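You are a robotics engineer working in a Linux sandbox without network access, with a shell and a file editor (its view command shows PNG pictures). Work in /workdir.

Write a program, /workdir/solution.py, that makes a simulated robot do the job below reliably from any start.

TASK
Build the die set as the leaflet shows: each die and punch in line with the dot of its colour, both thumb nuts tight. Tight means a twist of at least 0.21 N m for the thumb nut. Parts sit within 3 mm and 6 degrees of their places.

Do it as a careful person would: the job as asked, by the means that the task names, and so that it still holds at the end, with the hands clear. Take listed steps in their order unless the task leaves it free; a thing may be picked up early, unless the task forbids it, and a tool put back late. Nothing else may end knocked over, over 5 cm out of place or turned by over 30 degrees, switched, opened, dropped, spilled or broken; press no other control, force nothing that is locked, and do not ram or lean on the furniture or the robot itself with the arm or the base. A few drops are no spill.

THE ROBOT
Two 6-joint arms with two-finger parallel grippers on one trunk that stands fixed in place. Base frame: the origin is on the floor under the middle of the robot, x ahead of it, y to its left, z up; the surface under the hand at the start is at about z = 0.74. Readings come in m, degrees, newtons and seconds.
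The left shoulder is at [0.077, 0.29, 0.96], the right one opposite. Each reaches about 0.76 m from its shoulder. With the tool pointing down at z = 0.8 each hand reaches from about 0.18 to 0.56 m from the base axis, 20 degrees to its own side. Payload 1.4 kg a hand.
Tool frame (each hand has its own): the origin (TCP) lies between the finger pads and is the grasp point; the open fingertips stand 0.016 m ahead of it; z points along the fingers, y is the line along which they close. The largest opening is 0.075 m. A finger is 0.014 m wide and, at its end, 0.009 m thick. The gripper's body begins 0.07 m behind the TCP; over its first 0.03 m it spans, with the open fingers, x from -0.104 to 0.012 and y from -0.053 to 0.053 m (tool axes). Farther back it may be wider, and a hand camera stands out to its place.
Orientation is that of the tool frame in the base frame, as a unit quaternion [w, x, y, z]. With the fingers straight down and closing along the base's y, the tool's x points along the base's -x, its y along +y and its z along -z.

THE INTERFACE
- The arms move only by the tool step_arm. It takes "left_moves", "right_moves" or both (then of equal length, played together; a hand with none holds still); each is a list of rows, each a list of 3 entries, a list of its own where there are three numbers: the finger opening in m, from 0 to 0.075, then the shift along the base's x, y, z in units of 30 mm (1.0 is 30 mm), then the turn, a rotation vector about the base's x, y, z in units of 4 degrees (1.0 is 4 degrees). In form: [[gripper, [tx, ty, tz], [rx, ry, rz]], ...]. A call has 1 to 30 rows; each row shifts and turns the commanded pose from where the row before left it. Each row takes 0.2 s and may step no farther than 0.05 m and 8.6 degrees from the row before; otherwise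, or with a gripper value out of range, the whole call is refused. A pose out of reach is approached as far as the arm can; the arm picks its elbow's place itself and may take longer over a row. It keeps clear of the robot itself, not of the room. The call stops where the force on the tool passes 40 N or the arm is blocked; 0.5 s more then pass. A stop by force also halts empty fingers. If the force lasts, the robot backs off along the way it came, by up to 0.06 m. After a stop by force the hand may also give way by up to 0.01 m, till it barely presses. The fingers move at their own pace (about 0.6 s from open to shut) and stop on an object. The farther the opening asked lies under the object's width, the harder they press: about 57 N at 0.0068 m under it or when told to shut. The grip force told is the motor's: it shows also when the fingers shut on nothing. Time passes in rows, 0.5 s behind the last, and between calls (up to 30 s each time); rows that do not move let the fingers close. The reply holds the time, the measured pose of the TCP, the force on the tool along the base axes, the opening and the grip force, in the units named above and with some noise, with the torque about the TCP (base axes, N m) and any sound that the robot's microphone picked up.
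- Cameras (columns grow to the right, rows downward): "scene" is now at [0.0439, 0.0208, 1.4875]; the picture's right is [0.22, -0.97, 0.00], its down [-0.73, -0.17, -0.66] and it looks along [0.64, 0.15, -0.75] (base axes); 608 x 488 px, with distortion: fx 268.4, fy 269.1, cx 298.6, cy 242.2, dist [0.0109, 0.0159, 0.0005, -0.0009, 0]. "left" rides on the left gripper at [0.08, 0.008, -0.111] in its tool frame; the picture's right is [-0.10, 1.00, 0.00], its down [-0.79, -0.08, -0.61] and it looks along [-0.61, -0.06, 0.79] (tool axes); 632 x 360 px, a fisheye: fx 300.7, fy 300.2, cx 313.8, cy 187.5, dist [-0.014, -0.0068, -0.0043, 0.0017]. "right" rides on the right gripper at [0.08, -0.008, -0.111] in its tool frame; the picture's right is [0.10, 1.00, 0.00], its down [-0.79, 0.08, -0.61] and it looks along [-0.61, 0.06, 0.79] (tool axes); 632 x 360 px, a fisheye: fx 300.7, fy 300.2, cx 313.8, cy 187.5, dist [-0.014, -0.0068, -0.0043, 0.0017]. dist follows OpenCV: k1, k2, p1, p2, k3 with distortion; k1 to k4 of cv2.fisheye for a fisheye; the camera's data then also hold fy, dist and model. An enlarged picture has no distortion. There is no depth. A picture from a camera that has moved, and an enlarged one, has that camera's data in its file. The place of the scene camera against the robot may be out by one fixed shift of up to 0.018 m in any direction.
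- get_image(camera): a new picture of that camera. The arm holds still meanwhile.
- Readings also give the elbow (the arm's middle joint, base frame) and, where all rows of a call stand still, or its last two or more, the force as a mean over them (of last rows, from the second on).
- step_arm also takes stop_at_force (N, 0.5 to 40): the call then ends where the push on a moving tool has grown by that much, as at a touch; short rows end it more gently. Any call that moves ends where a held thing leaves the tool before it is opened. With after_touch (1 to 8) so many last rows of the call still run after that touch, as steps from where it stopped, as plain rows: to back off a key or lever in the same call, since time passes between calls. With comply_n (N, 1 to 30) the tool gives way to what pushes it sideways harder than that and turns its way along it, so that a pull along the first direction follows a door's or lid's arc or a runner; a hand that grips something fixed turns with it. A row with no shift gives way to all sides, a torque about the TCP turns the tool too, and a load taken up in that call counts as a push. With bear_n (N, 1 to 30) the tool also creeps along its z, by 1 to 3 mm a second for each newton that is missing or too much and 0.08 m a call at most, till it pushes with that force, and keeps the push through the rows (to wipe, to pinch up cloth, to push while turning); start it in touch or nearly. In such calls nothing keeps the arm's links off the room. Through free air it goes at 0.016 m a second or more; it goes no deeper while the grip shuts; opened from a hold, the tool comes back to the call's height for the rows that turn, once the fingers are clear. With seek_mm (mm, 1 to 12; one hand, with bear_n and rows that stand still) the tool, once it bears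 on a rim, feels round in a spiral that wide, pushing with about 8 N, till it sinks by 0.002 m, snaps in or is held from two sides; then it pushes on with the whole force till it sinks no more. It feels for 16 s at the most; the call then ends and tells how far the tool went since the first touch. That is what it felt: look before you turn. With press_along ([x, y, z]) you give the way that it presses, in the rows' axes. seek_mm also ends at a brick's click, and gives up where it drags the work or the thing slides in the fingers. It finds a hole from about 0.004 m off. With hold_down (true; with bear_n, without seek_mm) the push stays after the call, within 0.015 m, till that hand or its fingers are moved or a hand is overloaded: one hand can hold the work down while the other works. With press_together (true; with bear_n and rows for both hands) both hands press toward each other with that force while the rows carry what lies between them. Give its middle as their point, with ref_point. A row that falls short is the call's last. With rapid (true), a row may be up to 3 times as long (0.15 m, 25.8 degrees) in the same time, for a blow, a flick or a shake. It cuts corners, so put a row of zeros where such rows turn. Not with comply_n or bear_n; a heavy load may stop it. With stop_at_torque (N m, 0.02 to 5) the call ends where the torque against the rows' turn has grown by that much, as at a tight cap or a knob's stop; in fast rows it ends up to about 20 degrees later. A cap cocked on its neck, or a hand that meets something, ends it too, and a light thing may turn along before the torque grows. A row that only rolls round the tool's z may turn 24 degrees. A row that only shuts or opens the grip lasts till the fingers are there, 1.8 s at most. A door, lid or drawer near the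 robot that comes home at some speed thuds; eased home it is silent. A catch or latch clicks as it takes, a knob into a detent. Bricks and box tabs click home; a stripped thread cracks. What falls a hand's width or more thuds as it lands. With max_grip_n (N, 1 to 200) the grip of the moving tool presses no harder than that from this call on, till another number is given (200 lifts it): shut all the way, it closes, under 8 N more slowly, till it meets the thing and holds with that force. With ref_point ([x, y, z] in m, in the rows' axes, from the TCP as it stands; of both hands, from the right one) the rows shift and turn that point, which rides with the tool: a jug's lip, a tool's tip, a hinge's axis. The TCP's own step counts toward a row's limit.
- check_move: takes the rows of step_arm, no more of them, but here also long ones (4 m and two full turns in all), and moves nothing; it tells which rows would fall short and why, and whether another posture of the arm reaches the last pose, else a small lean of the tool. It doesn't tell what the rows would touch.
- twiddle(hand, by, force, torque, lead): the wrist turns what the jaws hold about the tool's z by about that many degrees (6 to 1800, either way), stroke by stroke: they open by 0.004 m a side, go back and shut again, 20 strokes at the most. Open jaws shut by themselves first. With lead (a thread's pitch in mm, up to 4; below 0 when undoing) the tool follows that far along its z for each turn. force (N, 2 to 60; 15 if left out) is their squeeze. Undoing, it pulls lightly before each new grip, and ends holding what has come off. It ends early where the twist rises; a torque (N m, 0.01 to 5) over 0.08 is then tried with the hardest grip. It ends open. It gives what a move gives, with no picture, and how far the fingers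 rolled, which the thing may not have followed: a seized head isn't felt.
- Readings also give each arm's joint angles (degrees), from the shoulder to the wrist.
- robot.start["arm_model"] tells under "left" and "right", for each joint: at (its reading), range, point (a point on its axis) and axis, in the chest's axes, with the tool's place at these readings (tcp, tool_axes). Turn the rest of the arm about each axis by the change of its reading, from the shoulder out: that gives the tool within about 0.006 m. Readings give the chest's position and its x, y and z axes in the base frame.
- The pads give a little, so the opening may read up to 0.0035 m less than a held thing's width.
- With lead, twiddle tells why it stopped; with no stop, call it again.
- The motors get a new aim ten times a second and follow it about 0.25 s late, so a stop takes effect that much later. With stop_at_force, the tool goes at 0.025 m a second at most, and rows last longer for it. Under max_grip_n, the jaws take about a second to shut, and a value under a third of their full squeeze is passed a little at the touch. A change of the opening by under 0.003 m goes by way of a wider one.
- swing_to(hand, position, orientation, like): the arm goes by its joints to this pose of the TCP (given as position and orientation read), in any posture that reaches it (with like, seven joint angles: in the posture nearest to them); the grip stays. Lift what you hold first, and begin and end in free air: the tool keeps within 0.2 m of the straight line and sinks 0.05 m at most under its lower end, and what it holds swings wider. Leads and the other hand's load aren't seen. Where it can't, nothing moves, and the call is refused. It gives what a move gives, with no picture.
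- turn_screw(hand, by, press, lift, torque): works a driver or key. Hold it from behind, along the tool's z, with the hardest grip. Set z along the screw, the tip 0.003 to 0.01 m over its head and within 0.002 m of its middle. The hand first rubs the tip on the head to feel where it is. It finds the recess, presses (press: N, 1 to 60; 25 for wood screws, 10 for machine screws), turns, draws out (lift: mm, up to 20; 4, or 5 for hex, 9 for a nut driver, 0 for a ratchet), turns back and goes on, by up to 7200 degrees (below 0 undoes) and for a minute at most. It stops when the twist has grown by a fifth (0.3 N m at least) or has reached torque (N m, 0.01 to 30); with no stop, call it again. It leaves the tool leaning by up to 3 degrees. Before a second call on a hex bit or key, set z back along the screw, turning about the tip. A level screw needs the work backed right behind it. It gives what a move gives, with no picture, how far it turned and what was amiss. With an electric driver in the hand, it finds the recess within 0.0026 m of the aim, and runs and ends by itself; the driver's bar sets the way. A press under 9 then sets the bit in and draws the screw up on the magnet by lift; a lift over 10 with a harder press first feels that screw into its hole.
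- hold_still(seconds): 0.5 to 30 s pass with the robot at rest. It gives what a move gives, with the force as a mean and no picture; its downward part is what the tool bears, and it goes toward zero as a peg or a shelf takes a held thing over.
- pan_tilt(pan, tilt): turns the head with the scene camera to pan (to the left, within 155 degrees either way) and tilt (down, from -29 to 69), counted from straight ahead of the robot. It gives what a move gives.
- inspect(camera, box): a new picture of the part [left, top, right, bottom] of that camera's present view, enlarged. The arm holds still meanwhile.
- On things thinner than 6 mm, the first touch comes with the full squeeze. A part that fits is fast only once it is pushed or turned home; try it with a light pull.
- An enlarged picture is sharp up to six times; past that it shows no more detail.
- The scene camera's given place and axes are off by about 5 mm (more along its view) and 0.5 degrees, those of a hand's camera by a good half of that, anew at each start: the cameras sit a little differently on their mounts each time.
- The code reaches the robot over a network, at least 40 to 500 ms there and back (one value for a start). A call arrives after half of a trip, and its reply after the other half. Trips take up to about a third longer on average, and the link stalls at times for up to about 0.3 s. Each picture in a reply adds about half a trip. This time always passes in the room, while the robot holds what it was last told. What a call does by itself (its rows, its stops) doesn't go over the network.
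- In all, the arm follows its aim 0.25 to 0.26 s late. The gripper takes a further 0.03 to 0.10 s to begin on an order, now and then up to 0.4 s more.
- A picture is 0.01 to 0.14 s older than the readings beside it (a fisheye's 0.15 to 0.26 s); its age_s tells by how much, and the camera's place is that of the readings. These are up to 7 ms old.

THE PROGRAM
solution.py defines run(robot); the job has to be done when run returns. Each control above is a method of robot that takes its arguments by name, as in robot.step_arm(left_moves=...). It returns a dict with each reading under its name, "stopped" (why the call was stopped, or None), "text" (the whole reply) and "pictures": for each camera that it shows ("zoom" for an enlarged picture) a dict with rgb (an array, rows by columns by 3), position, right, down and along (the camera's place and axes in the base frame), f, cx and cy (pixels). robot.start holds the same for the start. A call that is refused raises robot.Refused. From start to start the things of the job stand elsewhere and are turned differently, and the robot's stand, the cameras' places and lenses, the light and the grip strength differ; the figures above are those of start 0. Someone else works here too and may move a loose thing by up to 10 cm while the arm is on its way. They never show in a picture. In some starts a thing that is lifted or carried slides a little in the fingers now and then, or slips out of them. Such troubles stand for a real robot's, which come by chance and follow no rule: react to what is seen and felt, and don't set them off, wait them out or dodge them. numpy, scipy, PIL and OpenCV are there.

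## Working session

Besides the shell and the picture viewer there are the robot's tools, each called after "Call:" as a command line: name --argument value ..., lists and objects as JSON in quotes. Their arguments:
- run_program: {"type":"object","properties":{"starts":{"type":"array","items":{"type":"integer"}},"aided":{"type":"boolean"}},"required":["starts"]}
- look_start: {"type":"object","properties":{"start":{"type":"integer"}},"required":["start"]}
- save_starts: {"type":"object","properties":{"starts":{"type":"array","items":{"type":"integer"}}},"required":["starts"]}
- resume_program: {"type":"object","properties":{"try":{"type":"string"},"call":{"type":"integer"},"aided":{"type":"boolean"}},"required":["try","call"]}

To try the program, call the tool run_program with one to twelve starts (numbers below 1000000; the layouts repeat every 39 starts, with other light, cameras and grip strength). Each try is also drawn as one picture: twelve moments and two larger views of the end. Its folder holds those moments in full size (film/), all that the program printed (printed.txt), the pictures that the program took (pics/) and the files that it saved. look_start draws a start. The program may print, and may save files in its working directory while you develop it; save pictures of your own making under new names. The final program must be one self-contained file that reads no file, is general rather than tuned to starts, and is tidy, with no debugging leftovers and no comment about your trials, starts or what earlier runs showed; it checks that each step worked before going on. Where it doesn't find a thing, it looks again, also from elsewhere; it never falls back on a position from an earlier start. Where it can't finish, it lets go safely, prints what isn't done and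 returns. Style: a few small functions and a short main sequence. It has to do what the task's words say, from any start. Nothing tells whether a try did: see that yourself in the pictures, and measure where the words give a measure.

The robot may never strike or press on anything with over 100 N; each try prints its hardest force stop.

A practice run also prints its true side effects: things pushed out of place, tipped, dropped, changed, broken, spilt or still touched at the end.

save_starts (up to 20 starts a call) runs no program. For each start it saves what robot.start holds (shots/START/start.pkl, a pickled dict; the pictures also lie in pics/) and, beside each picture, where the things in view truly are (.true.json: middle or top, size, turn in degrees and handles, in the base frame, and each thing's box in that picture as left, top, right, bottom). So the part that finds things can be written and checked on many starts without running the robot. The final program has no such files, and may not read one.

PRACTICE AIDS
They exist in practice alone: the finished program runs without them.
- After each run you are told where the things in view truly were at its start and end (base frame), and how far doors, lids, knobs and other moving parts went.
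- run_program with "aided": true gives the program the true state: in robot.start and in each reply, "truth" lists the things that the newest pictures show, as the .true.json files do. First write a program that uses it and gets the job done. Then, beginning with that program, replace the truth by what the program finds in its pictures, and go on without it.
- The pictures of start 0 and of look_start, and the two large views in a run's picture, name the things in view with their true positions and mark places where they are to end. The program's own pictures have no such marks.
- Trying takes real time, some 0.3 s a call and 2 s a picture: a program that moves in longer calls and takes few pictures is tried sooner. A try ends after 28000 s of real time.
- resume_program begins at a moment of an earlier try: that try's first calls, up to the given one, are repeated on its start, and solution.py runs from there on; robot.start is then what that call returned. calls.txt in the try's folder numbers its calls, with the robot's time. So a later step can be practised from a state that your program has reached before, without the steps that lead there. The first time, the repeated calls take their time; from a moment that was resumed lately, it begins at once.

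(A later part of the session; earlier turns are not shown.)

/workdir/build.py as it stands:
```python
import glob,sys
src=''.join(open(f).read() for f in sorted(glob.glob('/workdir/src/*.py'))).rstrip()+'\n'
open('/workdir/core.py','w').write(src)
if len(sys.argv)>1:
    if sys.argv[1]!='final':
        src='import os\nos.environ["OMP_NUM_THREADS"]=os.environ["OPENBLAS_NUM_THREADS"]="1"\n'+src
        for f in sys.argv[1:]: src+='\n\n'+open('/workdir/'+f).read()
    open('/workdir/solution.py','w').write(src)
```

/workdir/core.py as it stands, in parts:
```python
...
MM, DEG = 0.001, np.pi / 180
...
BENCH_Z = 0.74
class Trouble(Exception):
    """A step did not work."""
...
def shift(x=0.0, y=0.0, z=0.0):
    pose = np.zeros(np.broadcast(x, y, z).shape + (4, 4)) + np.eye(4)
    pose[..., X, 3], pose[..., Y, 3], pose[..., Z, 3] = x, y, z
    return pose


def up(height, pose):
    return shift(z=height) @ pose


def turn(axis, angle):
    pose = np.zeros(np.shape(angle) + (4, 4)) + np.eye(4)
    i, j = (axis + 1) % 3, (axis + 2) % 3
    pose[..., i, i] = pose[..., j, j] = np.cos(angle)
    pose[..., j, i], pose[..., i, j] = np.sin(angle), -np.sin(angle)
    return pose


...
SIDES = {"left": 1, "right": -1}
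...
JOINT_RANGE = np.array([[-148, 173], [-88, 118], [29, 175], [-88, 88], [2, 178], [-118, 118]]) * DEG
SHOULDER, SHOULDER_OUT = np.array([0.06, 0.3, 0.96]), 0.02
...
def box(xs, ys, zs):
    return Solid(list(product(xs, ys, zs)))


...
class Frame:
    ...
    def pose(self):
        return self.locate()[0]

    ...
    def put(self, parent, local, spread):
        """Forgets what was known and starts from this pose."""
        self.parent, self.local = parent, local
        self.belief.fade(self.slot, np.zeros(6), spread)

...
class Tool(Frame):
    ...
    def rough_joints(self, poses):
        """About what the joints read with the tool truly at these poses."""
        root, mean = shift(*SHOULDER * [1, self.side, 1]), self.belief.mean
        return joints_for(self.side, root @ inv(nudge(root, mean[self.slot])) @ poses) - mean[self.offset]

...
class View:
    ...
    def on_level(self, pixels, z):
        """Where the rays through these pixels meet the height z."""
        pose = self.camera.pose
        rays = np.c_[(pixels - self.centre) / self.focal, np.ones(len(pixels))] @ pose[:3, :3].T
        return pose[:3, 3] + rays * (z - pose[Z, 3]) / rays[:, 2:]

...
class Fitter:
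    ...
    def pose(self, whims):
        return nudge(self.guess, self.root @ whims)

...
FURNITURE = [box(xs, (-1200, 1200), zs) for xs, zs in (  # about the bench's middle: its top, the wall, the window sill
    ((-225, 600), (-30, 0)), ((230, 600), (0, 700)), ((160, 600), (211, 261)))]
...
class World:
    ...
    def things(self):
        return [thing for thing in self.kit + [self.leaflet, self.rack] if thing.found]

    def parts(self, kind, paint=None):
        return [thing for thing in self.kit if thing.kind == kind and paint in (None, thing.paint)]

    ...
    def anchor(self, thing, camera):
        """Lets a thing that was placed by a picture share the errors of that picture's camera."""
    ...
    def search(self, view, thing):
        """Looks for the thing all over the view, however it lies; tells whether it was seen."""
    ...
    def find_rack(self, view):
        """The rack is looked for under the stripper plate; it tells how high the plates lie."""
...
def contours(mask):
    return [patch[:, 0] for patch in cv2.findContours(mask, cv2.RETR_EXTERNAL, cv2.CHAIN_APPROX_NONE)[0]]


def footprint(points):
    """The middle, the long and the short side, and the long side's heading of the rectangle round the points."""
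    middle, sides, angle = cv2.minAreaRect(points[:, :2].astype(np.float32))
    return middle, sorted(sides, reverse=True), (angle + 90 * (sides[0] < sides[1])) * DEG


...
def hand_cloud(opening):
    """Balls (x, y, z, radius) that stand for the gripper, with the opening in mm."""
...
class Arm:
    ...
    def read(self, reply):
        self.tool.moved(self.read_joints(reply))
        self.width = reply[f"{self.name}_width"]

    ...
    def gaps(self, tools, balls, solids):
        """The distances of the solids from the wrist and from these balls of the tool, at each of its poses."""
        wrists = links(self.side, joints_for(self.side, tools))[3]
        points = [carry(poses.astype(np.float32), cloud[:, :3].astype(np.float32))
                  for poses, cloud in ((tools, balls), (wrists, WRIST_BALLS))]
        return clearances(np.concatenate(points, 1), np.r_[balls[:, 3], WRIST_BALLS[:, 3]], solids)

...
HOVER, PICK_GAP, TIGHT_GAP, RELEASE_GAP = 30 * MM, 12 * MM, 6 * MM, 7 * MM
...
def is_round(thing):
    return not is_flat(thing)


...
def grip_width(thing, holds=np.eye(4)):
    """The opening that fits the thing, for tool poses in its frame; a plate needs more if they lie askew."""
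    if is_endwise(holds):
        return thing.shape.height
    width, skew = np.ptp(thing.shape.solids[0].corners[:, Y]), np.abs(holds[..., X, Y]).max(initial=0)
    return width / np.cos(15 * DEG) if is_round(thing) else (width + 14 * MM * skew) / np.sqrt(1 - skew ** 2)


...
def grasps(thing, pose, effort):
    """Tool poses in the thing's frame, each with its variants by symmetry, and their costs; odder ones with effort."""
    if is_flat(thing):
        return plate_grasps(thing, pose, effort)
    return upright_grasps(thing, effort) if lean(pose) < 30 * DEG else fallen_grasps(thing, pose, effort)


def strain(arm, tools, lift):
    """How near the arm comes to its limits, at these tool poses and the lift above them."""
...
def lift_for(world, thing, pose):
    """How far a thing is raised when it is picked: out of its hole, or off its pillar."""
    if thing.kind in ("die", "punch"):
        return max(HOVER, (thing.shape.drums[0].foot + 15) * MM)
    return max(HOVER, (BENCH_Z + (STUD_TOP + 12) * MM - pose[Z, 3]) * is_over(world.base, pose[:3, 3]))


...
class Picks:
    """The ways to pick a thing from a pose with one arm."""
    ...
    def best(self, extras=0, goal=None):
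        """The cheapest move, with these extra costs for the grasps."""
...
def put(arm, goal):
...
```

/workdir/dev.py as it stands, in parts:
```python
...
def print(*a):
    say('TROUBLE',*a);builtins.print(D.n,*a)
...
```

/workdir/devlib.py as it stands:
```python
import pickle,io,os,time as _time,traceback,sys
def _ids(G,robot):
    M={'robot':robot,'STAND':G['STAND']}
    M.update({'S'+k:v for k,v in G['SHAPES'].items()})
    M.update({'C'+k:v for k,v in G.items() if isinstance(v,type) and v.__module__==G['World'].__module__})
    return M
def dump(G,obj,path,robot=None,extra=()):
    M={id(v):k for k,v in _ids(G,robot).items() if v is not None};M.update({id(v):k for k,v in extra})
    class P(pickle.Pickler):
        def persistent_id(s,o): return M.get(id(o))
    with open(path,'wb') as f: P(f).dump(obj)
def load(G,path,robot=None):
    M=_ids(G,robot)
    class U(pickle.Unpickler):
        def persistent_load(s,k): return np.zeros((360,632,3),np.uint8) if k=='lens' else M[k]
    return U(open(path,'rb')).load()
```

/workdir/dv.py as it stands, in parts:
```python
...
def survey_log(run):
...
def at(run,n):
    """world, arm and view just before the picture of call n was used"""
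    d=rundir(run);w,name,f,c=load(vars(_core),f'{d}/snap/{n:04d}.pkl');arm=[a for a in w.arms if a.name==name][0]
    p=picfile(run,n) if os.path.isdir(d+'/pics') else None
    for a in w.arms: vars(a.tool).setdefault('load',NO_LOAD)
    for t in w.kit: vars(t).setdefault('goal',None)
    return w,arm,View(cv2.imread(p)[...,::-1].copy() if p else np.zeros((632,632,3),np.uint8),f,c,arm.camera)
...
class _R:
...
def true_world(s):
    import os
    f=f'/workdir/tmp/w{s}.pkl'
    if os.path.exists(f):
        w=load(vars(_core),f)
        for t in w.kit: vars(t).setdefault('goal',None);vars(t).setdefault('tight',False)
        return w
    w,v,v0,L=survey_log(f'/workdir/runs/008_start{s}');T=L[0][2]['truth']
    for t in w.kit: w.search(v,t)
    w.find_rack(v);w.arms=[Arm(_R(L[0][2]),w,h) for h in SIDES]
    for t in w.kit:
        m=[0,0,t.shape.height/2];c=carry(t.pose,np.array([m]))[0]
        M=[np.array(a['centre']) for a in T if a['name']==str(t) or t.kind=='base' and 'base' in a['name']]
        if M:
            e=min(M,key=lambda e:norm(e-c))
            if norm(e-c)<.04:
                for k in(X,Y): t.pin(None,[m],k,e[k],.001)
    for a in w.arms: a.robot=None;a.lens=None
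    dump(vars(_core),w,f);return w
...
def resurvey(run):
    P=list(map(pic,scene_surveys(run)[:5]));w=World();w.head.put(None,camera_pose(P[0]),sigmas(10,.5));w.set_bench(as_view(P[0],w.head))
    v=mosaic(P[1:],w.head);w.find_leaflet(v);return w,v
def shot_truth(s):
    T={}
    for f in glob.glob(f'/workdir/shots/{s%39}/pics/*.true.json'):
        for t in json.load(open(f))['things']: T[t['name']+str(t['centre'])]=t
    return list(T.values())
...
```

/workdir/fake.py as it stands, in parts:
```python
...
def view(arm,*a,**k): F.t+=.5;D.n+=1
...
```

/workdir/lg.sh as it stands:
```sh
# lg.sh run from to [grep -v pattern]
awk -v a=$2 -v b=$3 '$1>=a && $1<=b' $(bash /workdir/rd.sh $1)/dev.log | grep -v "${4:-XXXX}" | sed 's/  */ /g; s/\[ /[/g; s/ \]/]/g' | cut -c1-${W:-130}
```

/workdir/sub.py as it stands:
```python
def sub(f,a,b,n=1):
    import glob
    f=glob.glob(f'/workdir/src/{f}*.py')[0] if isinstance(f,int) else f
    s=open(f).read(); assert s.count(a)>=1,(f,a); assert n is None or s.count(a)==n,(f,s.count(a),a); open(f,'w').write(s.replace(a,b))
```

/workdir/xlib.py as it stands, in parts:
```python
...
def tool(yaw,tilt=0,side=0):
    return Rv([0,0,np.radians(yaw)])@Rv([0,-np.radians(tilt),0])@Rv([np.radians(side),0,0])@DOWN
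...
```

View /workdir/tmp/a.png

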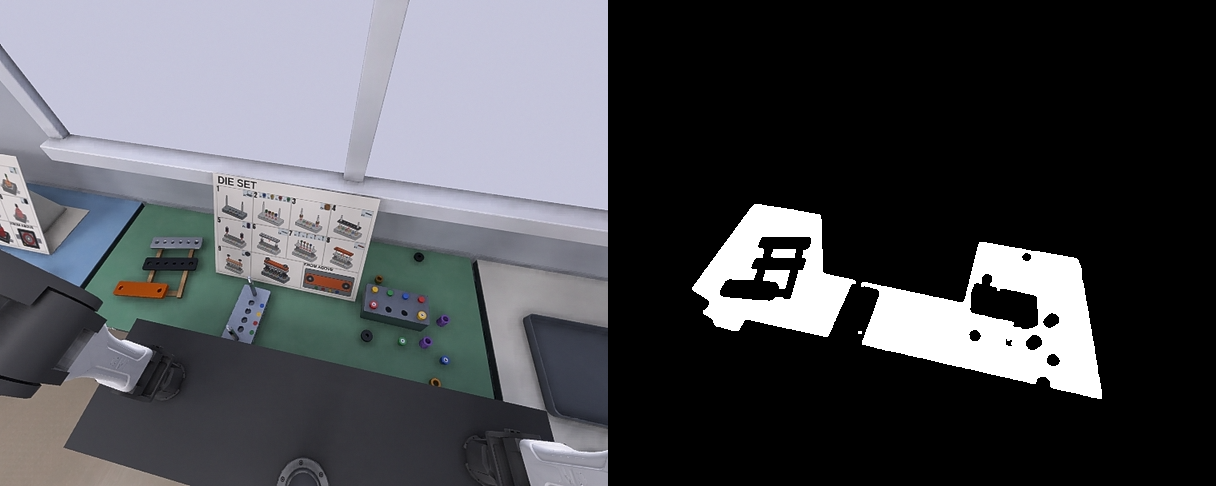

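```bash
cd /workdir && W=150 bash lg.sh 036_start23 130 232 'slide\|see silver\|see black\|see orange\|see .* \(die\|punch\|spring\)' | head -70; cat fake.py; cat fk_hook.py
```

```text
 130 282.4 grip 26.0 -> 26.0 0.0
 132 284.1 result blue die [-0. 0.3 -0.] L0.3
 132 284.1 CHECKPOINT 132
 132 284.1 plan cost 5.0 1.2s
 132 284.1 PICK bronze spacer right tilt 0 roll 0 [-0.3 0.4 21.5]
 133 293.3 travel right [-20.1 35.9 102.4 40.8 90.3 38.3] miss [-0.2 0.3 0.1 -0.3 -0.1 -0.3]
 134 293.3 see bronze spacer 0.80 d [1.3 1.3 0.2 -0.1 0.1 -0.2] sd[0.3 0.1 0.7] f876
 136 295.8 see bronze spacer 0.86 d [-0.4 0.3 -0.5 -0.1 -0.1 0.] sd[0.3 0.1 0.6] f890
 138 298.2 see bronze spacer 0.83 d [-0.4 -0.8 -0.2 0.1 -0. 0.1] sd[0.3 0.1 0.5] f908
 140 301.8 grip 0.0 -> 20.7 54.0
 142 303.5 see bronze spacer 0.82 d [-0.4 0. -0.2 -0.1 -0.2 -0.] sd[0.3 0.1 0.6] f1392
 142 303.5 hold [-0.7 0. -0.3 -0.1 -0.2 0.]
 142 303.5 PUT bronze spacer silver base [-63. 0. 24.]
 142 303.5 release 30.0
 143 311.3 travel right [53.3 29.2 84. 65.7 89.1 84.] miss [0. -0.2 0.3 0.1 0.2 -0.1]
 144 311.3 see bronze spacer 0.88 d [0. -0. 0. 0. 0.1 0.] sd[0.3 0.1 0.5] f557
 144 311.3 over [0.3 2.5 122.5] entry 104 L0.4
 146 314.0 see bronze spacer 0.83 d [-0. -0. 0. 0. 0. 0.] sd[0.3 0.1 0.5] f557
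 146 314.0 over [0.4 -0.4 106.8] entry 104 L0.1
 148 316.7 see bronze spacer 0.82 d [-0. 0. 0. -0. -0. -0.] sd[0.3 0.1 0.5] f553
 148 316.7 over [1. -0. 97.2] entry 104 L0.1
 150 319.6 see bronze spacer 0.77 d [0. 0. -0. -0. -0. 0.] sd[0.3 0.1 0.5] f547
 150 319.6 over [0. 0.2 79.7] entry 104 L0.1
 152 322.6 see bronze spacer 0.71 d [-0. -0. 0. 0. -0. -0.] sd[0.3 0.1 0.5] f541
 152 322.6 over [-0.3 -0. 60.] entry 104 L0.2
 154 325.6 see bronze spacer 0.75 d [-0. -0. 0. 0. 0. -0.] sd[0.2 0.1 0.5] f502
 154 325.6 over [-0. -0.5 42.3] entry 104 L0.3
 156 328.4 see bronze spacer 0.80 d [0. 0. -0. -0. -0. -0.] sd[0.2 0.1 0.4] f455
 156 328.4 over [0.2 -0.4 30.3] entry 104 L0.5
 157 331.1 grip 29.0 -> 28.5 0.0
 159 333.4 see bronze spacer 0.90 d [-0.2 0.3 -0.1 0.1 0. -0.] sd[0.3 0.1 0.5] f557
 159 333.4 result bronze spacer [0.2 -0.3 0.1] L0.1
 159 333.4 CHECKPOINT 159
 159 333.4 TROUBLE the bronze spacer cannot be reached
 160 347.9 grip 35.5 -> 35.6 0.0
 162 354.9 travel right [-85. -10. 110. 80. 90. 0.] miss [-0.1 0. 0.4 -0.4 0. 0.1]
 166 354.9 see bench leaflet 0.81 d [1.4 4.1 0. 0. 0. 0.1] f1000
 166 354.9 search bronze spacer True [559.1 -221. 740.] L0 None
 166 354.9 TROUBLE the bronze spacer cannot be reached
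 170 354.9 see bench leaflet 0.81 d [1.4 4. 0. 0. 0. 0.] f1000
 170 354.9 search bronze spacer True [558.9 -221.6 740.] L0 None
 171 372.6 travel left [47.2 4.9 105.5 65.2 92.9 -1.9] miss [0.3 -0.2 0.8 0. 0.2 0.2]
 172 372.6 search bronze spacer False [558.9 -221.6 740.] L0 None
 173 379.2 travel left [-85. -10. 110. 80. 90. 0.] miss [0. 0.1 -0. 0.1 0.1 0.4]
 174 385.4 travel right [67.7 43. 51.6 84. 89.2 2.3] miss [0.2 0.2 -0.3 -0.4 0.3 -0.2]
 175 385.4 search bronze spacer True [298.4 482. 751.] L89 None
 175 385.4 leeway -0.6 room 8.5 ends 14.6 21.9 bent [0.3 0.5 0.9 4.1 3.6 6.1]
 175 385.4 leeway -14.3 room 7.6 ends 8.6 17.2 bent [0.4 0.9 1.9 6.5 2.4 12.2]
 175 385.4 plan cost 47.0 6.6s
 175 385.4 PICK bronze spacer left tilt 71 roll 0 [-13.6 -2.5 1.2]
 176 402.9 travel right [-85. -10. 110. 80. 90. 0.] miss [-0.1 0. 0.1 -0.1 -0.1 0.2]
 177 406.7 travel left [-31.6 3.9 132.1 19. 97.8 -14.1] miss [0.2 -0.1 0.1 -0.2 0.2 -0.1]
 178 406.7 MISS bronze spacer 0.25/0.23 d [0. 0. 0. 0. 0. 0.] sd[4.6 5.4 2.6] f803
 178 406.7 MISS bronze spacer 0.25/0.51 d [0. 0. 0. 0. 0. 0.] sd[7.3 8. 3.4] f803
 179 410.7 travel left [-31.6 12.6 137.8 4.3 98.2 -14.4] miss [0.1 0.2 0.1 -0.5 0.4 0.2]
 180 410.7 MISS bronze spacer 0.27 d [0. 0. 0. 0. 0. 0.] sd[6.8 7.5 3.1] f860
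 180 410.7 MISS bronze spacer 0.27 d [0. 0. 0. 0. 0. 0.] sd[6.8 7.5 3.1] f860
 180 410.7 TROUBLE the bronze spacer is not where it was
 181 414.1 grip 35.1 -> 35.3 0.1
 183 417.9 grip 75.0 -> 74.6 0.1
 184 421.8 travel left [47.3 -4.8 109.6 60.7 92.9 -1.7] miss [0.2 0. -0.2 0.1 0.3 0.2]
 186 426.1 travel left [57.7 37. 62.3 65.7 92.9 -2.1] miss [0.2 -0.3 0.3 -0.3 0.5 0.1]
 188 430.2 travel left [39.7 2.6 112.6 60.4 93. 41.2] miss [0. -0.3 0.3 -0.3 -0. 0.1]
 190 435.5 travel left [44.6 -9.8 123.5 49.3 77.2 -52.7] miss [0.1 -0. 0.2 -0.3 0.3 0.1]
 192 443.0 travel left [-85. -10. 110. 80. 90. 0.] miss [-0.2 -0.1 -0. 0. -0.2 -0.]
 193 449.4 travel right [63.1 35.9 58.1 74.5 89.1 -2.3] miss [0.1 -0.7 0.9 -0.1 0.3 0.2]
 195 454.6 travel right [10.2 16.4 94.2 58.4 90. -1.2] miss [0.1 0.1 -0.1 0.1 -0. -0.2]
 197 460.0 travel right [67.6 42.7 56.5 79.2 89.2 -48.] miss [0. -0.3 0.5 -0.5 0.4 0.]
 199 465.3 travel right [64.4 28. 79.8 57.8 104.8 47.8] miss [0.1 -0.2 0.5 -0.2 0.2 0.1]
 201 472.2 travel right [-85. -10. 110. 80. 90. 0.] miss [0.1 0.2 -0. -0.2 0.2 0.1]
"""kinematic stand-in: python fake.py start [upto] ; log in tmp/fake<start>/dev.log"""
import sys,os
os.environ["OMP_NUM_THREADS"]=os.environ["OPENBLAS_NUM_THREADS"]="1"
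import dv
s=int(sys.argv[1]);w0=dv.true_world(s);st=dv.pickle.load(open(f'/workdir/runs/008_start{s}/log.pkl','rb'))[0][2]
os.makedirs(f'/workdir/tmp/fake{s}',exist_ok=True);os.chdir(f'/workdir/tmp/fake{s}')
import core
G=vars(core);exec(open('/workdir/dev.py').read(),G)
from core import *
class Fake:
    class Refused(Exception): pass
    def __init__(s): s.start=st;s.t=0;s.width={h:.075 for h in SIDES};s.pose={}
    def reply(s):
        r=dict(t=s.t,stopped=None,text='')
        for h,side in SIDES.items():
            q=np.clip(joints_for(side,s.pose[h]),*JOINT_RANGE.T);P=links(side,q)[-1];x,y,z,w=Rotation.from_matrix(P[:3,:3]).as_quat()
            r.update({h+'_position':P[:3,3],h+'_orientation':[w,x,y,z],h+'_joint angles':np.insert(q/DEG,2,0),h+'_width':s.width[h],h+'_force':[0,0,0],h+'_gripper_force':0,h+'_wrist_torque':[0,0,0]})
        return r
    def step_arm(s,**k):
        for h in SIDES:
            for g,t,r in k.get(h+'_moves',()):
                assert norm(t)*.03<=.05 and norm(r)*4<=8.6 and 0<=g<=.075
                s.pose[h]=nudge(s.pose[h],np.r_[np.array(t)*.03,np.array(r)*4*DEG]);s.t+=.2
                if g<.03 and all(t.fitted for t in w0.kit[2:]): s.width[h]=.0285
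                elif g>0: s.width[h]=g
                else:
                    a=[a for a in w0.arms if a.name==h][0];p=a.tool.pose[:3,3]
                    s.width[h]=grip_width(a.held or min(w0.kit[2:],key=lambda t:norm(t.pose[:3,3]+[0,0,t.shape.height]-p)-.06*is_flat(t)*is_over(t,p)))-.001
        s.t+=.8;r=s.reply()
        if 'stop_at_torque' in k:
            a=[a for a in w0.arms if a.name+'_moves' in k][0];t=min(w0.parts('nut'),key=lambda t:norm(t.pose[:3,3]-a.tool.pose[:3,3]));z=max(over_seat(t)-.002,0)
            t.put(w0.base,shift(t.goal.pose[0,3],0,.112+z),sigmas(.3,.3))
            if z==0: r['stopped']='twist'
        return r
F=Fake();rob=D.rob=Rec(F);D.world=w0
for a in w0.arms: a.robot=rob;F.pose[a.name]=a.aim.copy()
def view(arm,*a,**k): F.t+=.5;D.n+=1
Arm.view=view;World.observe=lambda *a,**k:True;Arm.lag=lambda s,q:np.full(6,1e-9);Arm.droop=lambda s,q:np.zeros(6)
def bv(robot,world):
    for arm in world.arms: arm.park()
G['bench_view']=bv;G['snap']=lambda *a:None
for a in w0.arms: a.park()
if os.environ.get('HOOK'): exec(open('/workdir/'+os.environ['HOOK']).read())
dots=dict(zip(COLOURS,STATIONS));t0=dv.time.time()
try:
    for arm in w0.arms[::-1]: get_bearings(arm)
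    for t in w0.kit: t.tight=False
    assemble(rob,w0,dots);stand_clear(w0)
    if 'fake_more' in G: fake_more(rob,w0)
except Trouble as e: builtins.print('FAIL',e)
builtins.print(s,f'calls {D.n} sim {F.t:.0f}s cpu {dv.time.time()-t0:.0f}s picks',open('dev.log').read().count('PICK'))
_tr0=Arm.travel
def _trv(arm,q):
    try: _tr0(arm,q)
    except Trouble:
        S=arm.world.solids(arm.held);names={id(so):f'{x}#{i}' for x in arm.world.things() for i,so in enumerate(x.shape.solids)};names.update({id(so):n for so,n in zip(FURNITURE+[STAND],['top','wall','sill','stand'])})
        for nm,qq in(('from',arm.tool.q),('to',q)):
            L=arm.ladder(qq,S);builtins.print(nm,qq/DEG,links(arm.side,qq)[-1][:3,3]/MM,'\n room',arm.room(L,S)/MM,'\n z',links(arm.side,L)[-1][:,2,3]/MM)
        A,B=arm.ladder(arm.tool.q,S),arm.ladder(q,S);P=spaced(arm.side,np.vstack([A[-1],B[-1]]),.02)
        R=np.array([arm.room(P,[x]) for x in S]);builtins.print([(round(R[:,i].min()/MM),names[id(S[R[:,i].argmin()][0])]) for i in range(len(P))])
        sys.exit()
Arm.travel=_trv
```

Call:
save_starts --starts '[20,21,22,23,24,25,26,27]'

```text
shots/20: start.pkl, pics/000_scene.true.json, pics/000_right.true.json, pics/000_left.true.json
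shots/21: start.pkl, pics/000_scene.true.json, pics/000_right.true.json, pics/000_left.true.json
shots/22: start.pkl, pics/000_scene.true.json, pics/000_right.true.json, pics/000_left.true.json
shots/23: start.pkl, pics/000_scene.true.json, pics/000_right.true.json, pics/000_left.true.json
shots/24: start.pkl, pics/000_scene.true.json, pics/000_right.true.json, pics/000_left.true.json
shots/25: start.pkl, pics/000_scene.true.json, pics/000_right.true.json, pics/000_left.true.json
shots/26: start.pkl, pics/000_scene.true.json, pics/000_right.true.json, pics/000_left.true.json
shots/27: start.pkl, pics/000_scene.true.json, pics/000_right.true.json, pics/000_left.true.json
```

```bash
cd /workdir && python - <<'E'
from sub import sub
sub(50,'''        """Finds the bench as the largest patch of its colour."""
        mask = cv2.morphologyEx(view.mask("bench"), cv2.MORPH_OPEN, np.ones((3, 3)))
        if mask.mean() < 0.02:
            raise Trouble("the bench is not in sight")
        middle, (length, depth), yaw = footprint(view.on_level(max(contours(mask), key=cv2.contourArea), BENCH_Z))
        self.bench.put(None, shift(*middle, BENCH_Z) @ turn(Z, yaw % np.pi - np.pi / 2), np.zeros(6))
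        self.anchor(self.bench, view.camera)
        self.bench_half = np.array([depth, length]) / 2
''','''        """Finds the bench by the large patches of its colour; the robot's own stand may hide its near edge."""
        mask = cv2.morphologyEx(view.mask("bench"), cv2.MORPH_OPEN, np.ones((3, 3)))
        patches = [patch for patch in contours(mask) if cv2.contourArea(patch) > 0.006 * mask.size]
        if not patches:
            raise Trouble("the bench is not in sight")
        (x, y), (length, depth), yaw = footprint(view.on_level(np.vstack(patches), BENCH_Z))
        unseen = max(BENCH_ASPECT * length - depth, 0)
        self.bench.put(None, shift(x - unseen / 2, y, BENCH_Z) @ turn(Z, yaw % np.pi - np.pi / 2), np.zeros(6))
        self.anchor(self.bench, view.camera)
        self.bench_half = np.array([depth + unseen, length]) / 2
''')
sub(50,'''STAND = box(''','''BENCH_ASPECT = 0.385
STAND = box(''')
E
python build.py; python - <<'E'
s=open('dv.py').read()
s=s.replace("""    w,v,v0,L=survey_log(f'/workdir/runs/008_start{s}');T=L[0][2]['truth']
    for t in w.kit: w.search(v,t)
    w.find_rack(v);w.arms=[Arm(_R(L[0][2]),w,h) for h in SIDES]
""","""    if os.path.exists(f'/workdir/runs/008_start{s}'): w,v,v0,L=survey_log(f'/workdir/runs/008_start{s}');T=L[0][2]['truth']
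    else: w,v=resurvey([d for d in sorted(glob.glob(f'/workdir/runs/*_start{s}')) if os.path.isdir(d+'/pics')][-1].split('/')[-1]);T=shot_truth(s)
    for t in w.kit: w.search(v,t)
    w.find_rack(v);w.arms=[Arm(_R(start_of(s)),w,h) for h in SIDES]
""")
s+="""
def start_of(s): return pickle.load(open(f'/workdir/shots/{s}/start.pkl','rb'))
"""
open('dv.py','w').write(s)
s=open('fake.py').read()
s=s.replace("st=dv.pickle.load(open(f'/workdir/runs/008_start{s}/log.pkl','rb'))[0][2]","st=dv.start_of(s)")
open('fake.py','w').write(s)
E
cat > t_tmp.py <<'E'
from dv import *
np.set_printoptions(precision=0)
for s in (23,24):
    w=true_world(s);print(s,'bench',w.bench.pose[:2,3]*1000,[str(t) for t in w.kit if not t.found],w.rack.found,w.leaflet.pose[:2,3]*1000)
    for t in w.kit:
        if is_round(t) and t.kind!='punch': print('  ',t,t.pose[:3,3]*1000,end=';')
    print()
E
python t_tmp.py; cat t_why.py; cat top.py | head -30
```

```text
23 bench [416. 103.] [] True [413. 111.]
   green die [358.  37. 740.];   red die [ 411. -172.  786.];   yellow die [ 405. -292.  786.];   blue die [ 306. -379.  740.];   bronze spacer [ 401. -392.  740.];   purple spring [ 476. -378.  740.];   black nut [ 282. -182.  740.];   bronze spacer [ 569. -221.  740.];   purple spring [372. -44. 740.];   black nut [ 298. -262.  740.];
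24 bench [366. 153.] ['silver base', 'silver punch plate', 'black stripper plate', 'orange top plate', 'bronze spacer'] False [363. 144.]
   green die [ 270. -193.  740.];   red die [ 333. -107.  786.];   yellow die [ 329. -227.  786.];   blue die [ 246. -296.  740.];   bronze spacer [ 439. -129.  740.];   purple spring [ 347. -301.  740.];   black nut [ 541. -247.  740.];   bronze spacer [0. 0. 0.];   purple spring [ 280. -253.  740.];   black nut [ 267. -105.  740.];
from dv import *
def why(s,name,idx=None):
    w=true_world(s)
    for t in [t for t in w.kit if name in str(t)]:
        names=[('stand',STAND,np.eye(4))]+[(n,f,w.bench.pose) for n,f in zip(('bench','wall','sill'),FURNITURE)]+[(str(o),so,o.pose) for o in w.things() if o is not t for so in o.shape.solids if not(o.kind in('die',) and t.kind!='die')]
        for arm in w.arms:
            V,own=grasps(t,t.pose,True);T=(t.pose@V);st=strain(arm,T,lift_for(t));ok=np.argwhere(np.isfinite(st))
            if not len(ok): continue
            if len(Picks(arm,t,t.pose,w.solids(t),True).costs): continue
            Ts=T[ok[:,0],ok[:,1]];B=hand_cloud(round((grip_width(t)+PICK_GAP)/MM))
            G=np.array([arm.gaps(Ts,B,[(so,p)]).min(1) for n,so,p in names]);best=np.argsort(-G.min(0))[:4]
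            print(s,t,t.pose[:3,3],arm.name,'r',round(norm(t.pose[:2,3]-SHOULDER[:2]*[1,arm.side]),3),len(ok),'holder',(inv(w.holder.pose)@t.pose)[:2,3])
            for b in best: 
                g=V[ok[b,0],0];print('    tilt',round(np.degrees(np.arcsin(-g[2,0]))),'roll',round(np.degrees(np.arcsin(g[2,1]))),'q',(arm.tool.rough_joints(Ts[b])[0]/DEG).round(),[(names[k][0],round(G[k,b]*1000)) for k in np.argsort(G[:,b])[:3]])
for a in sys.argv[1:]: why(*a.split(':'))
from dv import *
def top(w,size=1.0,name=''):
    im=np.full((330,760,3),255,np.uint8)
    def px(p): return np.c_[420-p[:,1]*500,400-p[:,0]*500].astype(np.int32)
    B=w.bench.pose;h=w.bench_half
    cv2.polylines(im,[px(carry(B,np.array([[-h[0],-h[1],0],[-h[0],h[1],0],[h[0],h[1],0],[h[0],-h[1],0]])))],True,(0,150,0))
    cv2.polylines(im,[px(carry(B,np.array([[.16,-h[1],0],[.16,h[1],0]])))],False,(150,150,150))
    for s in(1,-1):
        for r in (.51,.67): cv2.circle(im,tuple(px(np.array([[.06,.3*s]]))[0]),int(r*500),(220,200,200))
    col=dict(red=(0,0,255),green=(0,200,0),blue=(255,0,0),yellow=(0,200,200),orange=(0,140,255),purple=(200,0,200),bronze=(50,100,150),black=(0,0,0))
    for t in w.things():
        for so in t.shape.solids: cv2.polylines(im,[cv2.convexHull(px(carry(t.pose,so.corners)))],True,col.get(t.paint,(128,128,128)),1,cv2.LINE_AA)
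    cv2.putText(im,name,(5,20),0,.6,(0,0,0));return im
if __name__=='__main__':
    ims=[]
    for a in sys.argv[1:]:
        w=at(a.split(':')[0],int(a.split(':')[1]))[0] if ':' in a else true_world(int(a));ims.append(top(w,name=a))
    if len(ims)%2 and len(ims)>1: ims.append(ims[0]*0)
    cv2.imwrite('tmp/a.png',np.vstack([np.hstack(ims[i:i+2]) for i in range(0,len(ims),2)]))
```

```bash
cd /workdir && cat > t_why.py <<'E'
from dv import *
def why(w,t,effort=1,spare=PICK_GAP):
    names=[('stand',STAND,np.eye(4))]+[(n,f,w.bench.pose) for n,f in zip(('bench','wall','sill'),FURNITURE)]+[(str(o),so,o.pose) for o in w.things() if o is not t for so in o.shape.solids if not(o.kind in('die',) and t.kind!='die')]
    for arm in w.arms:
        V,own=grasps(t,t.pose,effort);T=(t.pose@V);lift=lift_for(w,t,t.pose);st=strain(arm,T,lift);ok=np.argwhere(np.isfinite(st))
        if not len(ok): continue
        Ts=T[ok[:,0],ok[:,1]];B=hand_cloud(round((grip_width(t)+spare)/MM))
        G=np.array([np.minimum(arm.gaps(Ts,B,[(so,p)]).min(1),arm.gaps(up(lift,Ts),B,[(so,p)]).min(1)) for n,so,p in names]);best=np.argsort(-G.min(0))[:6]
        P=Picks(arm,t,t.pose,[(so,p) for n,so,p in names],effort,spare)
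        print(t,t.pose[:3,3],arm.name,'r',round(norm(t.pose[:2,3]-SHOULDER[:2]*[1,arm.side]),3),len(ok),'holder',(inv(w.holder.pose)@t.pose)[:2,3],'picks',P.costs.round(1)[:6],P.best().cost)
        for b in best: 
            g=V[ok[b,0],0];print('    tilt',round(np.degrees(np.arcsin(-g[2,0]))),'roll',round(np.degrees(np.arcsin(g[2,1]))),'q',(arm.tool.rough_joints(Ts[b])/DEG).round(),[(names[k][0],round(G[k,b]*1000)) for k in np.argsort(G[:,b])[:3]])
if __name__=='__main__':
    for a in sys.argv[1:]:
        s,name,i=a.split(':');w=true_world(int(s));why(w,[t for t in w.kit if name in str(t)][int(i)])
E
python t_why.py 23:spacer:1; python - <<'E'
from t_why import *
w,arm,v=at('036_start23',159);t=w.parts('spacer')[1];print(w.bench.pose[:3,3],w.holder.pose[:3,3]);why(w,t)
E
```

```text
bronze spacer [ 0.569 -0.221  0.74 ] left r 0.729 48 holder [-0.019  0.138] picks [] inf
    tilt 58 roll -12 q [46. 86. 32.  2. 96. 17.] [('bench leaflet', -15), ('bench', -10), ('silver holder', -9)]
    tilt 61 roll -12 q [ 47.  84.  39.  -6. 101.  19.] [('bench', -19), ('silver holder', -18), ('bench leaflet', -9)]
    tilt 61 roll 12 q [48. 85. 36. -5. 99. -9.] [('bench', -19), ('bench leaflet', -15), ('silver holder', -4)]
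    tilt 55 roll -18 q [46. 84. 36. -2. 97. 24.] [('silver holder', -19), ('bench leaflet', -18), ('bench', -12)]
    tilt 62 roll 6 q [48. 86. 35. -3. 99. -2.] [('bench', -21), ('bench leaflet', -7), ('silver holder', -3)]
    tilt 62 roll -6 q [ 47.  85.  36.  -4. 100.  12.] [('bench', -21), ('bench leaflet', -8), ('silver holder', -7)]
bronze spacer [ 0.569 -0.221  0.74 ] right r 0.515 4030 holder [-0.019  0.138] picks [] inf
    tilt 42 roll -18 q [  4.  44. 109. -14.  64. -51.] [('bench', 0), ('silver holder', 2), ('purple spring', 2)]
    tilt 44 roll 12 q [ 16.  45. 102.  -3. 122.  53.] [('bench leaflet', -1), ('sill', 0), ('bench', 4)]
    tilt 52 roll -12 q [  1.  45. 112. -23.  56. -43.] [('silver holder', -1), ('purple spring', 1), ('bench', 4)]
    tilt 47 roll 12 q [ 16.  45. 105.  -9. 123.  50.] [('silver holder', -1), ('bench leaflet', 3), ('bench', 4)]
    tilt 40 roll -18 q [  5.  43. 108. -13.  70. -48.] [('silver holder', -1), ('bench', 0), ('sill', 5)]
    tilt 37 roll 18 q [ 12.  44. 105.  -5. 112.  54.] [('silver holder', -1), ('bench', 0), ('sill', 1)]
[0.403 0.104 0.74 ] [ 0.421 -0.232  0.74 ]
bronze spacer [ 0.56  -0.218  0.74 ] left r 0.72 102 holder [-0.019  0.138] picks [] inf
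    tilt 59 roll 6 q [ 50.  84.  36.  -4. 101.  -4.] [('bench', -12), ('bench leaflet', -12), ('silver holder', 1)]
    tilt 59 roll -6 q [ 49.  83.  38.  -4. 101.  10.] [('bench', -12), ('bench leaflet', -11), ('silver holder', 1)]
    tilt 60 roll 0 q [ 50.  84.  36.  -4. 101.   3.] [('bench', -14), ('bench leaflet', -6), ('silver holder', 1)]
    tilt 58 roll -12 q [ 49.  82.  41.  -6. 101.  16.] [('bench leaflet', -15), ('bench', -10), ('silver holder', -9)]
    tilt 52 roll 24 q [ 54.  87.  33.  -5. 111. -20.] [('bench leaflet', -16), ('bench', -14), ('silver holder', -10)]
    tilt 55 roll -12 q [48. 85. 32.  1. 97. 15.] [('bench leaflet', -17), ('bench', -2), ('silver holder', 0)]
bronze spacer [ 0.56  -0.218  0.74 ] right r 0.507 4153 holder [-0.019  0.138] picks [] inf
    tilt 42 roll -18 q [  4.  44. 110. -16.  64. -52.] [('bench', 0), ('silver holder', 2), ('purple spring', 2)]
    tilt 44 roll 12 q [ 16.  46. 103.  -4. 122.  52.] [('bench leaflet', -1), ('sill', 0), ('bench', 4)]
    tilt 52 roll -12 q [  1.  45. 113. -24.  56. -44.] [('silver holder', -1), ('purple spring', 1), ('bench', 4)]
    tilt 47 roll 12 q [ 16.  45. 106. -11. 123.  48.] [('silver holder', -1), ('bench leaflet', 3), ('bench', 4)]
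    tilt 40 roll -18 q [  6.  44. 109. -14.  69. -49.] [('silver holder', -1), ('bench', 0), ('sill', 5)]
    tilt 37 roll 18 q [ 13.  44. 106.  -7. 112.  53.] [('silver holder', -1), ('bench', 0), ('sill', 1)]
```

```bash
cd /workdir && cat > t_tmp.py <<'E'
from dv import *
w=true_world(23);t=w.parts('spacer')[1];arm=w.arms[1];print(arm.name,JOINT_RANGE.T/DEG)
for nm,skip in (('all',()),('no springs',('spring',))):
  names=[('stand',STAND,np.eye(4))]+[(n,f,w.bench.pose) for n,f in zip(('bench','wall','sill'),FURNITURE)]+[(o.kind,so,o.pose) for o in w.things() if o is not t and o.kind not in ('die',)+skip for so in o.shape.solids]
  V,own=grasps(t,t.pose,1);Ts=(t.pose@V).reshape(-1,4,4);Ts=Ts[np.isfinite(strain(arm,Ts,0))];B=hand_cloud(34)
  for lift in (0,15,30):
    G=np.array([np.minimum(arm.gaps(Ts,B,[(so,p)]).min(1),arm.gaps(up(lift*MM,Ts),B,[(so,p)]).min(1)) for n,so,p in names]);best=np.argsort(-G.min(0))[:4]
    print(nm,lift,(G.min(0)>1.2*MM).sum())
    for b in best: 
        g=Ts[b];print('    tilt',round(np.degrees(np.arcsin(-g[2,0]))),'roll',round(np.degrees(np.arcsin(g[2,1]))),'z',g[:3,2].round(2),'q',(arm.tool.rough_joints(Ts[b])/DEG).round(),[(names[k][0],round(G[k,b]*1000)) for k in np.argsort(G[:,b])[:4]])
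E
python t_tmp.py; python top.py 23 24
```

```text
Still running in the background as job /tmp/bash_jobs.1000/d855bd4c42de (pid 5480).
```

View /workdir/runs/036_start23/film.png

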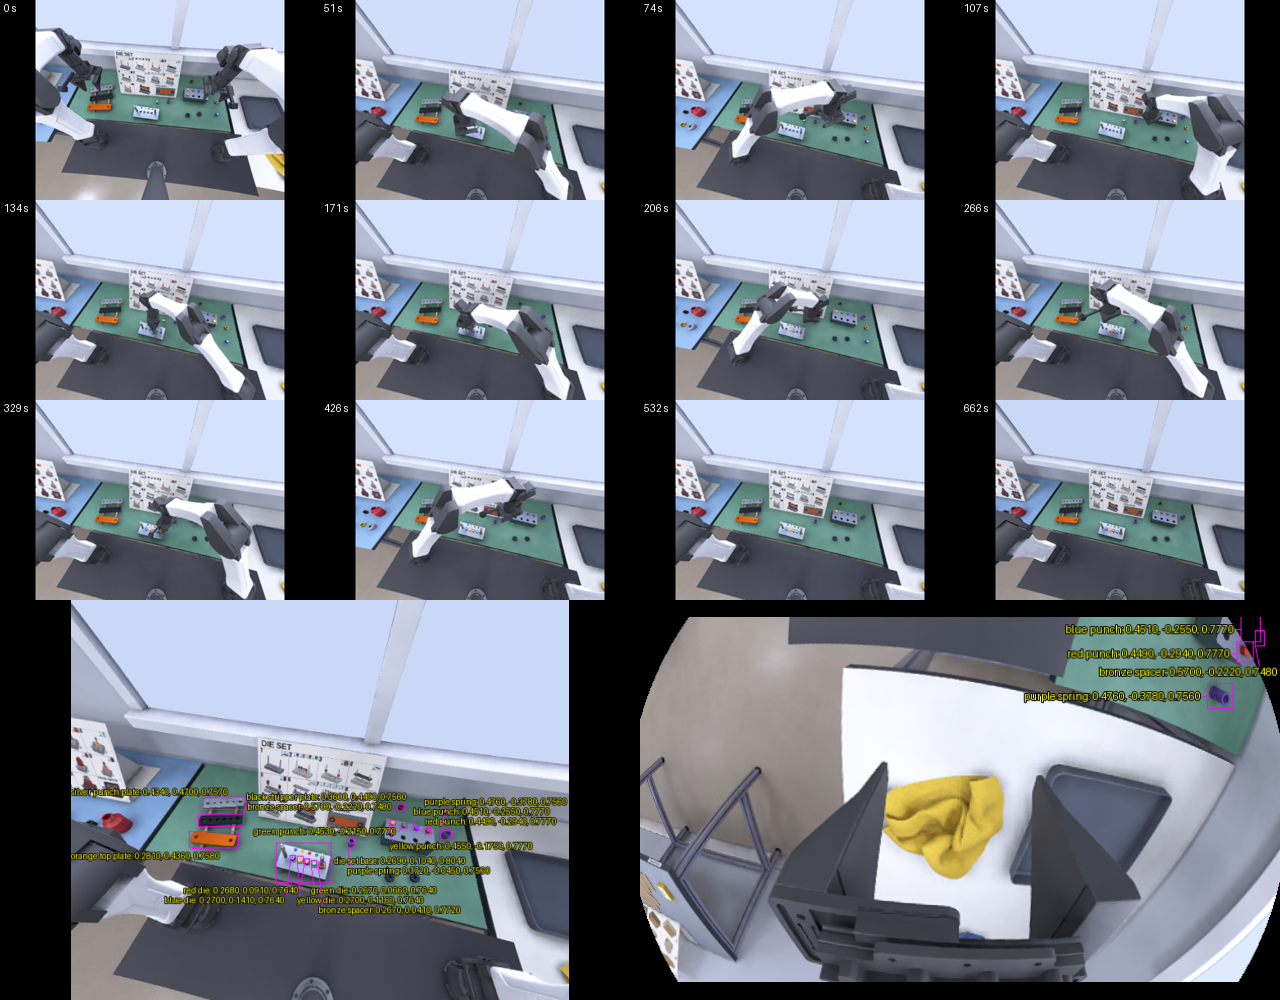

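```bash
kill -- -$(cat /tmp/bash_jobs.1000/d855bd4c42de/pid); cat /tmp/bash_jobs.1000/d855bd4c42de/stdout | head -40; cat /tmp/bash_jobs.1000/d855bd4c42de/stderr | tail -5; free -m; ps aux --sort=-%cpu | head -5 | cut -c1-150
```

```text
               total        used        free      shared  buff/cache   available
Mem:            3987         347        3616          13         268        3639
Swap:              0           0           0
USER       PID %CPU %MEM    VSZ   RSS TTY      STAT START   TIME COMMAND
agent     5483  100  0.0      0     0 ?        Z    23:33  10:23 [python3.13] <defunct>
root         1  0.9  0.3  67604 13232 ?        S<Ll 16:30   4:10 /process_api --firecracker-init --addr 0.0.0.0:2024 --max-ws-buffer-size 32768 --bloc
root      5295  0.3  0.0      0     0 ?        I    23:23   0:04 [kdamond.0]
```

```bash
cd /workdir && cat > t_tmp.py <<'E'
from dv import *
w=true_world(23);t=w.parts('spacer')[1];arm=w.arms[1];print(arm.name,JOINT_RANGE.T/DEG)
names=[('stand',STAND,np.eye(4))]+[(n,f,w.bench.pose) for n,f in zip(('bench','wall','sill'),FURNITURE)]+[(o.kind,so,o.pose) for o in w.things() if o is not t and o.kind not in ('die',) for so in o.shape.solids]
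S=[x[1:] for x in names]
V,own=grasps(t,t.pose,1);Ts=(t.pose@V).reshape(-1,4,4);Ts=Ts[np.isfinite(strain(arm,Ts,0))];B=hand_cloud(34);some=np.vstack([B[::12],B[-12:]])
g0=arm.gaps(Ts,some,S).min(1);Ts=Ts[g0>-3*MM];print(len(g0),len(Ts));g0=arm.gaps(Ts,B,S).min(1)
for lift in (0,15,30):
    g=np.minimum(g0,arm.gaps(up(lift*MM,Ts),B,S).min(1));best=np.argsort(-g)[:8]
    print(lift,(g>1.2*MM).sum())
    for b in best: 
        T=Ts[b];G=[min(arm.gaps(up(h,T)[None],B,[x]).min() for h in (0,lift*MM)) for x in S]
        print('    tilt',round(np.degrees(np.arcsin(-T[2,0]))),'roll',round(np.degrees(np.arcsin(T[2,1]))),'z',T[:3,2].round(2),'q',(arm.tool.rough_joints(T)/DEG).round(),[(names[k][0],round(G[k]*1000)) for k in np.argsort(G)[:4]],flush=True)
E
timeout 120 python t_tmp.py
```

```text
right [[-148.  -88.   29.  -88.    2. -118.]
 [ 173.  118.  175.   88.  178.  118.]]
4089 56
0 2
    tilt -30 roll 6 z [ 0.29  0.42 -0.86] q [ -4.  53.  90.  20.  64. 112.] [('bench', 3), ('holder', 4), ('sill', 7), ('punch', 15)]
    tilt -29 roll 12 z [ 0.33  0.42 -0.85] q [ -4.  52.  92.  16.  64. 105.] [('bench', 3), ('sill', 3), ('holder', 6), ('punch', 19)]
    tilt -32 roll 12 z [ 0.36  0.45 -0.82] q [ -5.  52.  95.  11.  62. 108.] [('bench', 1), ('holder', 1), ('sill', 7), ('punch', 15)]
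    tilt -27 roll 6 z [ 0.25  0.39 -0.89] q [ -3.  54.  87.  25.  66. 109.] [('sill', 1), ('bench', 4), ('holder', 9), ('punch', 21)]
    tilt 42 roll -18 z [ 0.57  0.47 -0.67] q [  4.  44. 109. -14.  64. -51.] [('bench', 0), ('holder', 2), ('spring', 2), ('sill', 7)]
    tilt 50 roll -18 z [ 0.24  0.79 -0.56] q [ -5.  54.  87.  22.  36. -91.] [('sill', 0), ('bench', 0), ('wall', 21), ('holder', 22)]
    tilt -26 roll 18 z [ 0.34  0.41 -0.85] q [-4. 52. 92. 16. 65. 95.] [('bench', 0), ('sill', 1), ('holder', 15), ('punch', 22)]
    tilt -36 roll 0 z [ 0.26  0.53 -0.81] q [ -6.  57.  87.  22.  56. 114.] [('bench', 0), ('holder', 3), ('sill', 5), ('punch', 18)]
15 0
    tilt 42 roll -18 z [ 0.57  0.47 -0.67] q [  4.  44. 109. -14.  64. -51.] [('bench', 0), ('holder', 2), ('spring', 2), ('sill', 7)]
    tilt -36 roll 0 z [ 0.26  0.53 -0.81] q [ -6.  57.  87.  22.  56. 114.] [('bench', 0), ('holder', 3), ('sill', 5), ('punch', 18)]
    tilt 44 roll 12 z [ 0.62 -0.37 -0.69] q [ 16.  45. 102.  -3. 122.  53.] [('leaflet', -1), ('sill', 0), ('bench', 4), ('holder', 6)]
    tilt 52 roll -12 z [ 0.59  0.56 -0.57] q [  1.  45. 112. -23.  56. -43.] [('holder', -1), ('spring', 1), ('bench', 4), ('punch', 10)]
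    tilt 47 roll 12 z [ 0.66 -0.37 -0.65] q [ 16.  45. 105.  -9. 123.  50.] [('holder', -1), ('leaflet', 3), ('bench', 4), ('punch', 6)]
    tilt 40 roll -18 z [ 0.58  0.41 -0.71] q [  5.  43. 108. -13.  70. -48.] [('holder', -1), ('bench', 0), ('sill', 5), ('spring', 9)]
    tilt 37 roll 18 z [ 0.62 -0.25 -0.74] q [ 12.  44. 105.  -5. 112.  54.] [('holder', -1), ('bench', 0), ('sill', 1), ('punch', 6)]
    tilt 48 roll 18 z [ 0.71 -0.36 -0.6 ] q [ 16.  45. 112. -20. 123.  52.] [('holder', -2), ('punch', -1), ('bench', 0), ('leaflet', 1)]
30 0
    tilt 42 roll -18 z [ 0.57  0.47 -0.67] q [  4.  44. 109. -14.  64. -51.] [('bench', 0), ('holder', 2), ('spring', 2), ('sill', 7)]
    tilt 44 roll 12 z [ 0.62 -0.37 -0.69] q [ 16.  45. 102.  -3. 122.  53.] [('leaflet', -1), ('sill', 0), ('bench', 4), ('holder', 6)]
    tilt 52 roll -12 z [ 0.59  0.56 -0.57] q [  1.  45. 112. -23.  56. -43.] [('holder', -1), ('spring', 1), ('bench', 4), ('punch', 10)]
    tilt 47 roll 12 z [ 0.66 -0.37 -0.65] q [ 16.  45. 105.  -9. 123.  50.] [('holder', -1), ('leaflet', 3), ('bench', 4), ('punch', 6)]
    tilt 40 roll -18 z [ 0.58  0.41 -0.71] q [  5.  43. 108. -13.  70. -48.] [('holder', -1), ('bench', 0), ('sill', 5), ('spring', 9)]
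    tilt 37 roll 18 z [ 0.62 -0.25 -0.74] q [ 12.  44. 105.  -5. 112.  54.] [('holder', -1), ('bench', 0), ('sill', 1), ('punch', 6)]
    tilt 48 roll 18 z [ 0.71 -0.36 -0.6 ] q [ 16.  45. 112. -20. 123.  52.] [('holder', -2), ('punch', -1), ('bench', 0), ('leaflet', 1)]
    tilt 45 roll -18 z [ 0.55  0.54 -0.64] q [  2.  44. 110. -16.  59. -54.] [('spring', -2), ('bench', 0), ('sill', 7), ('holder', 9)]
```

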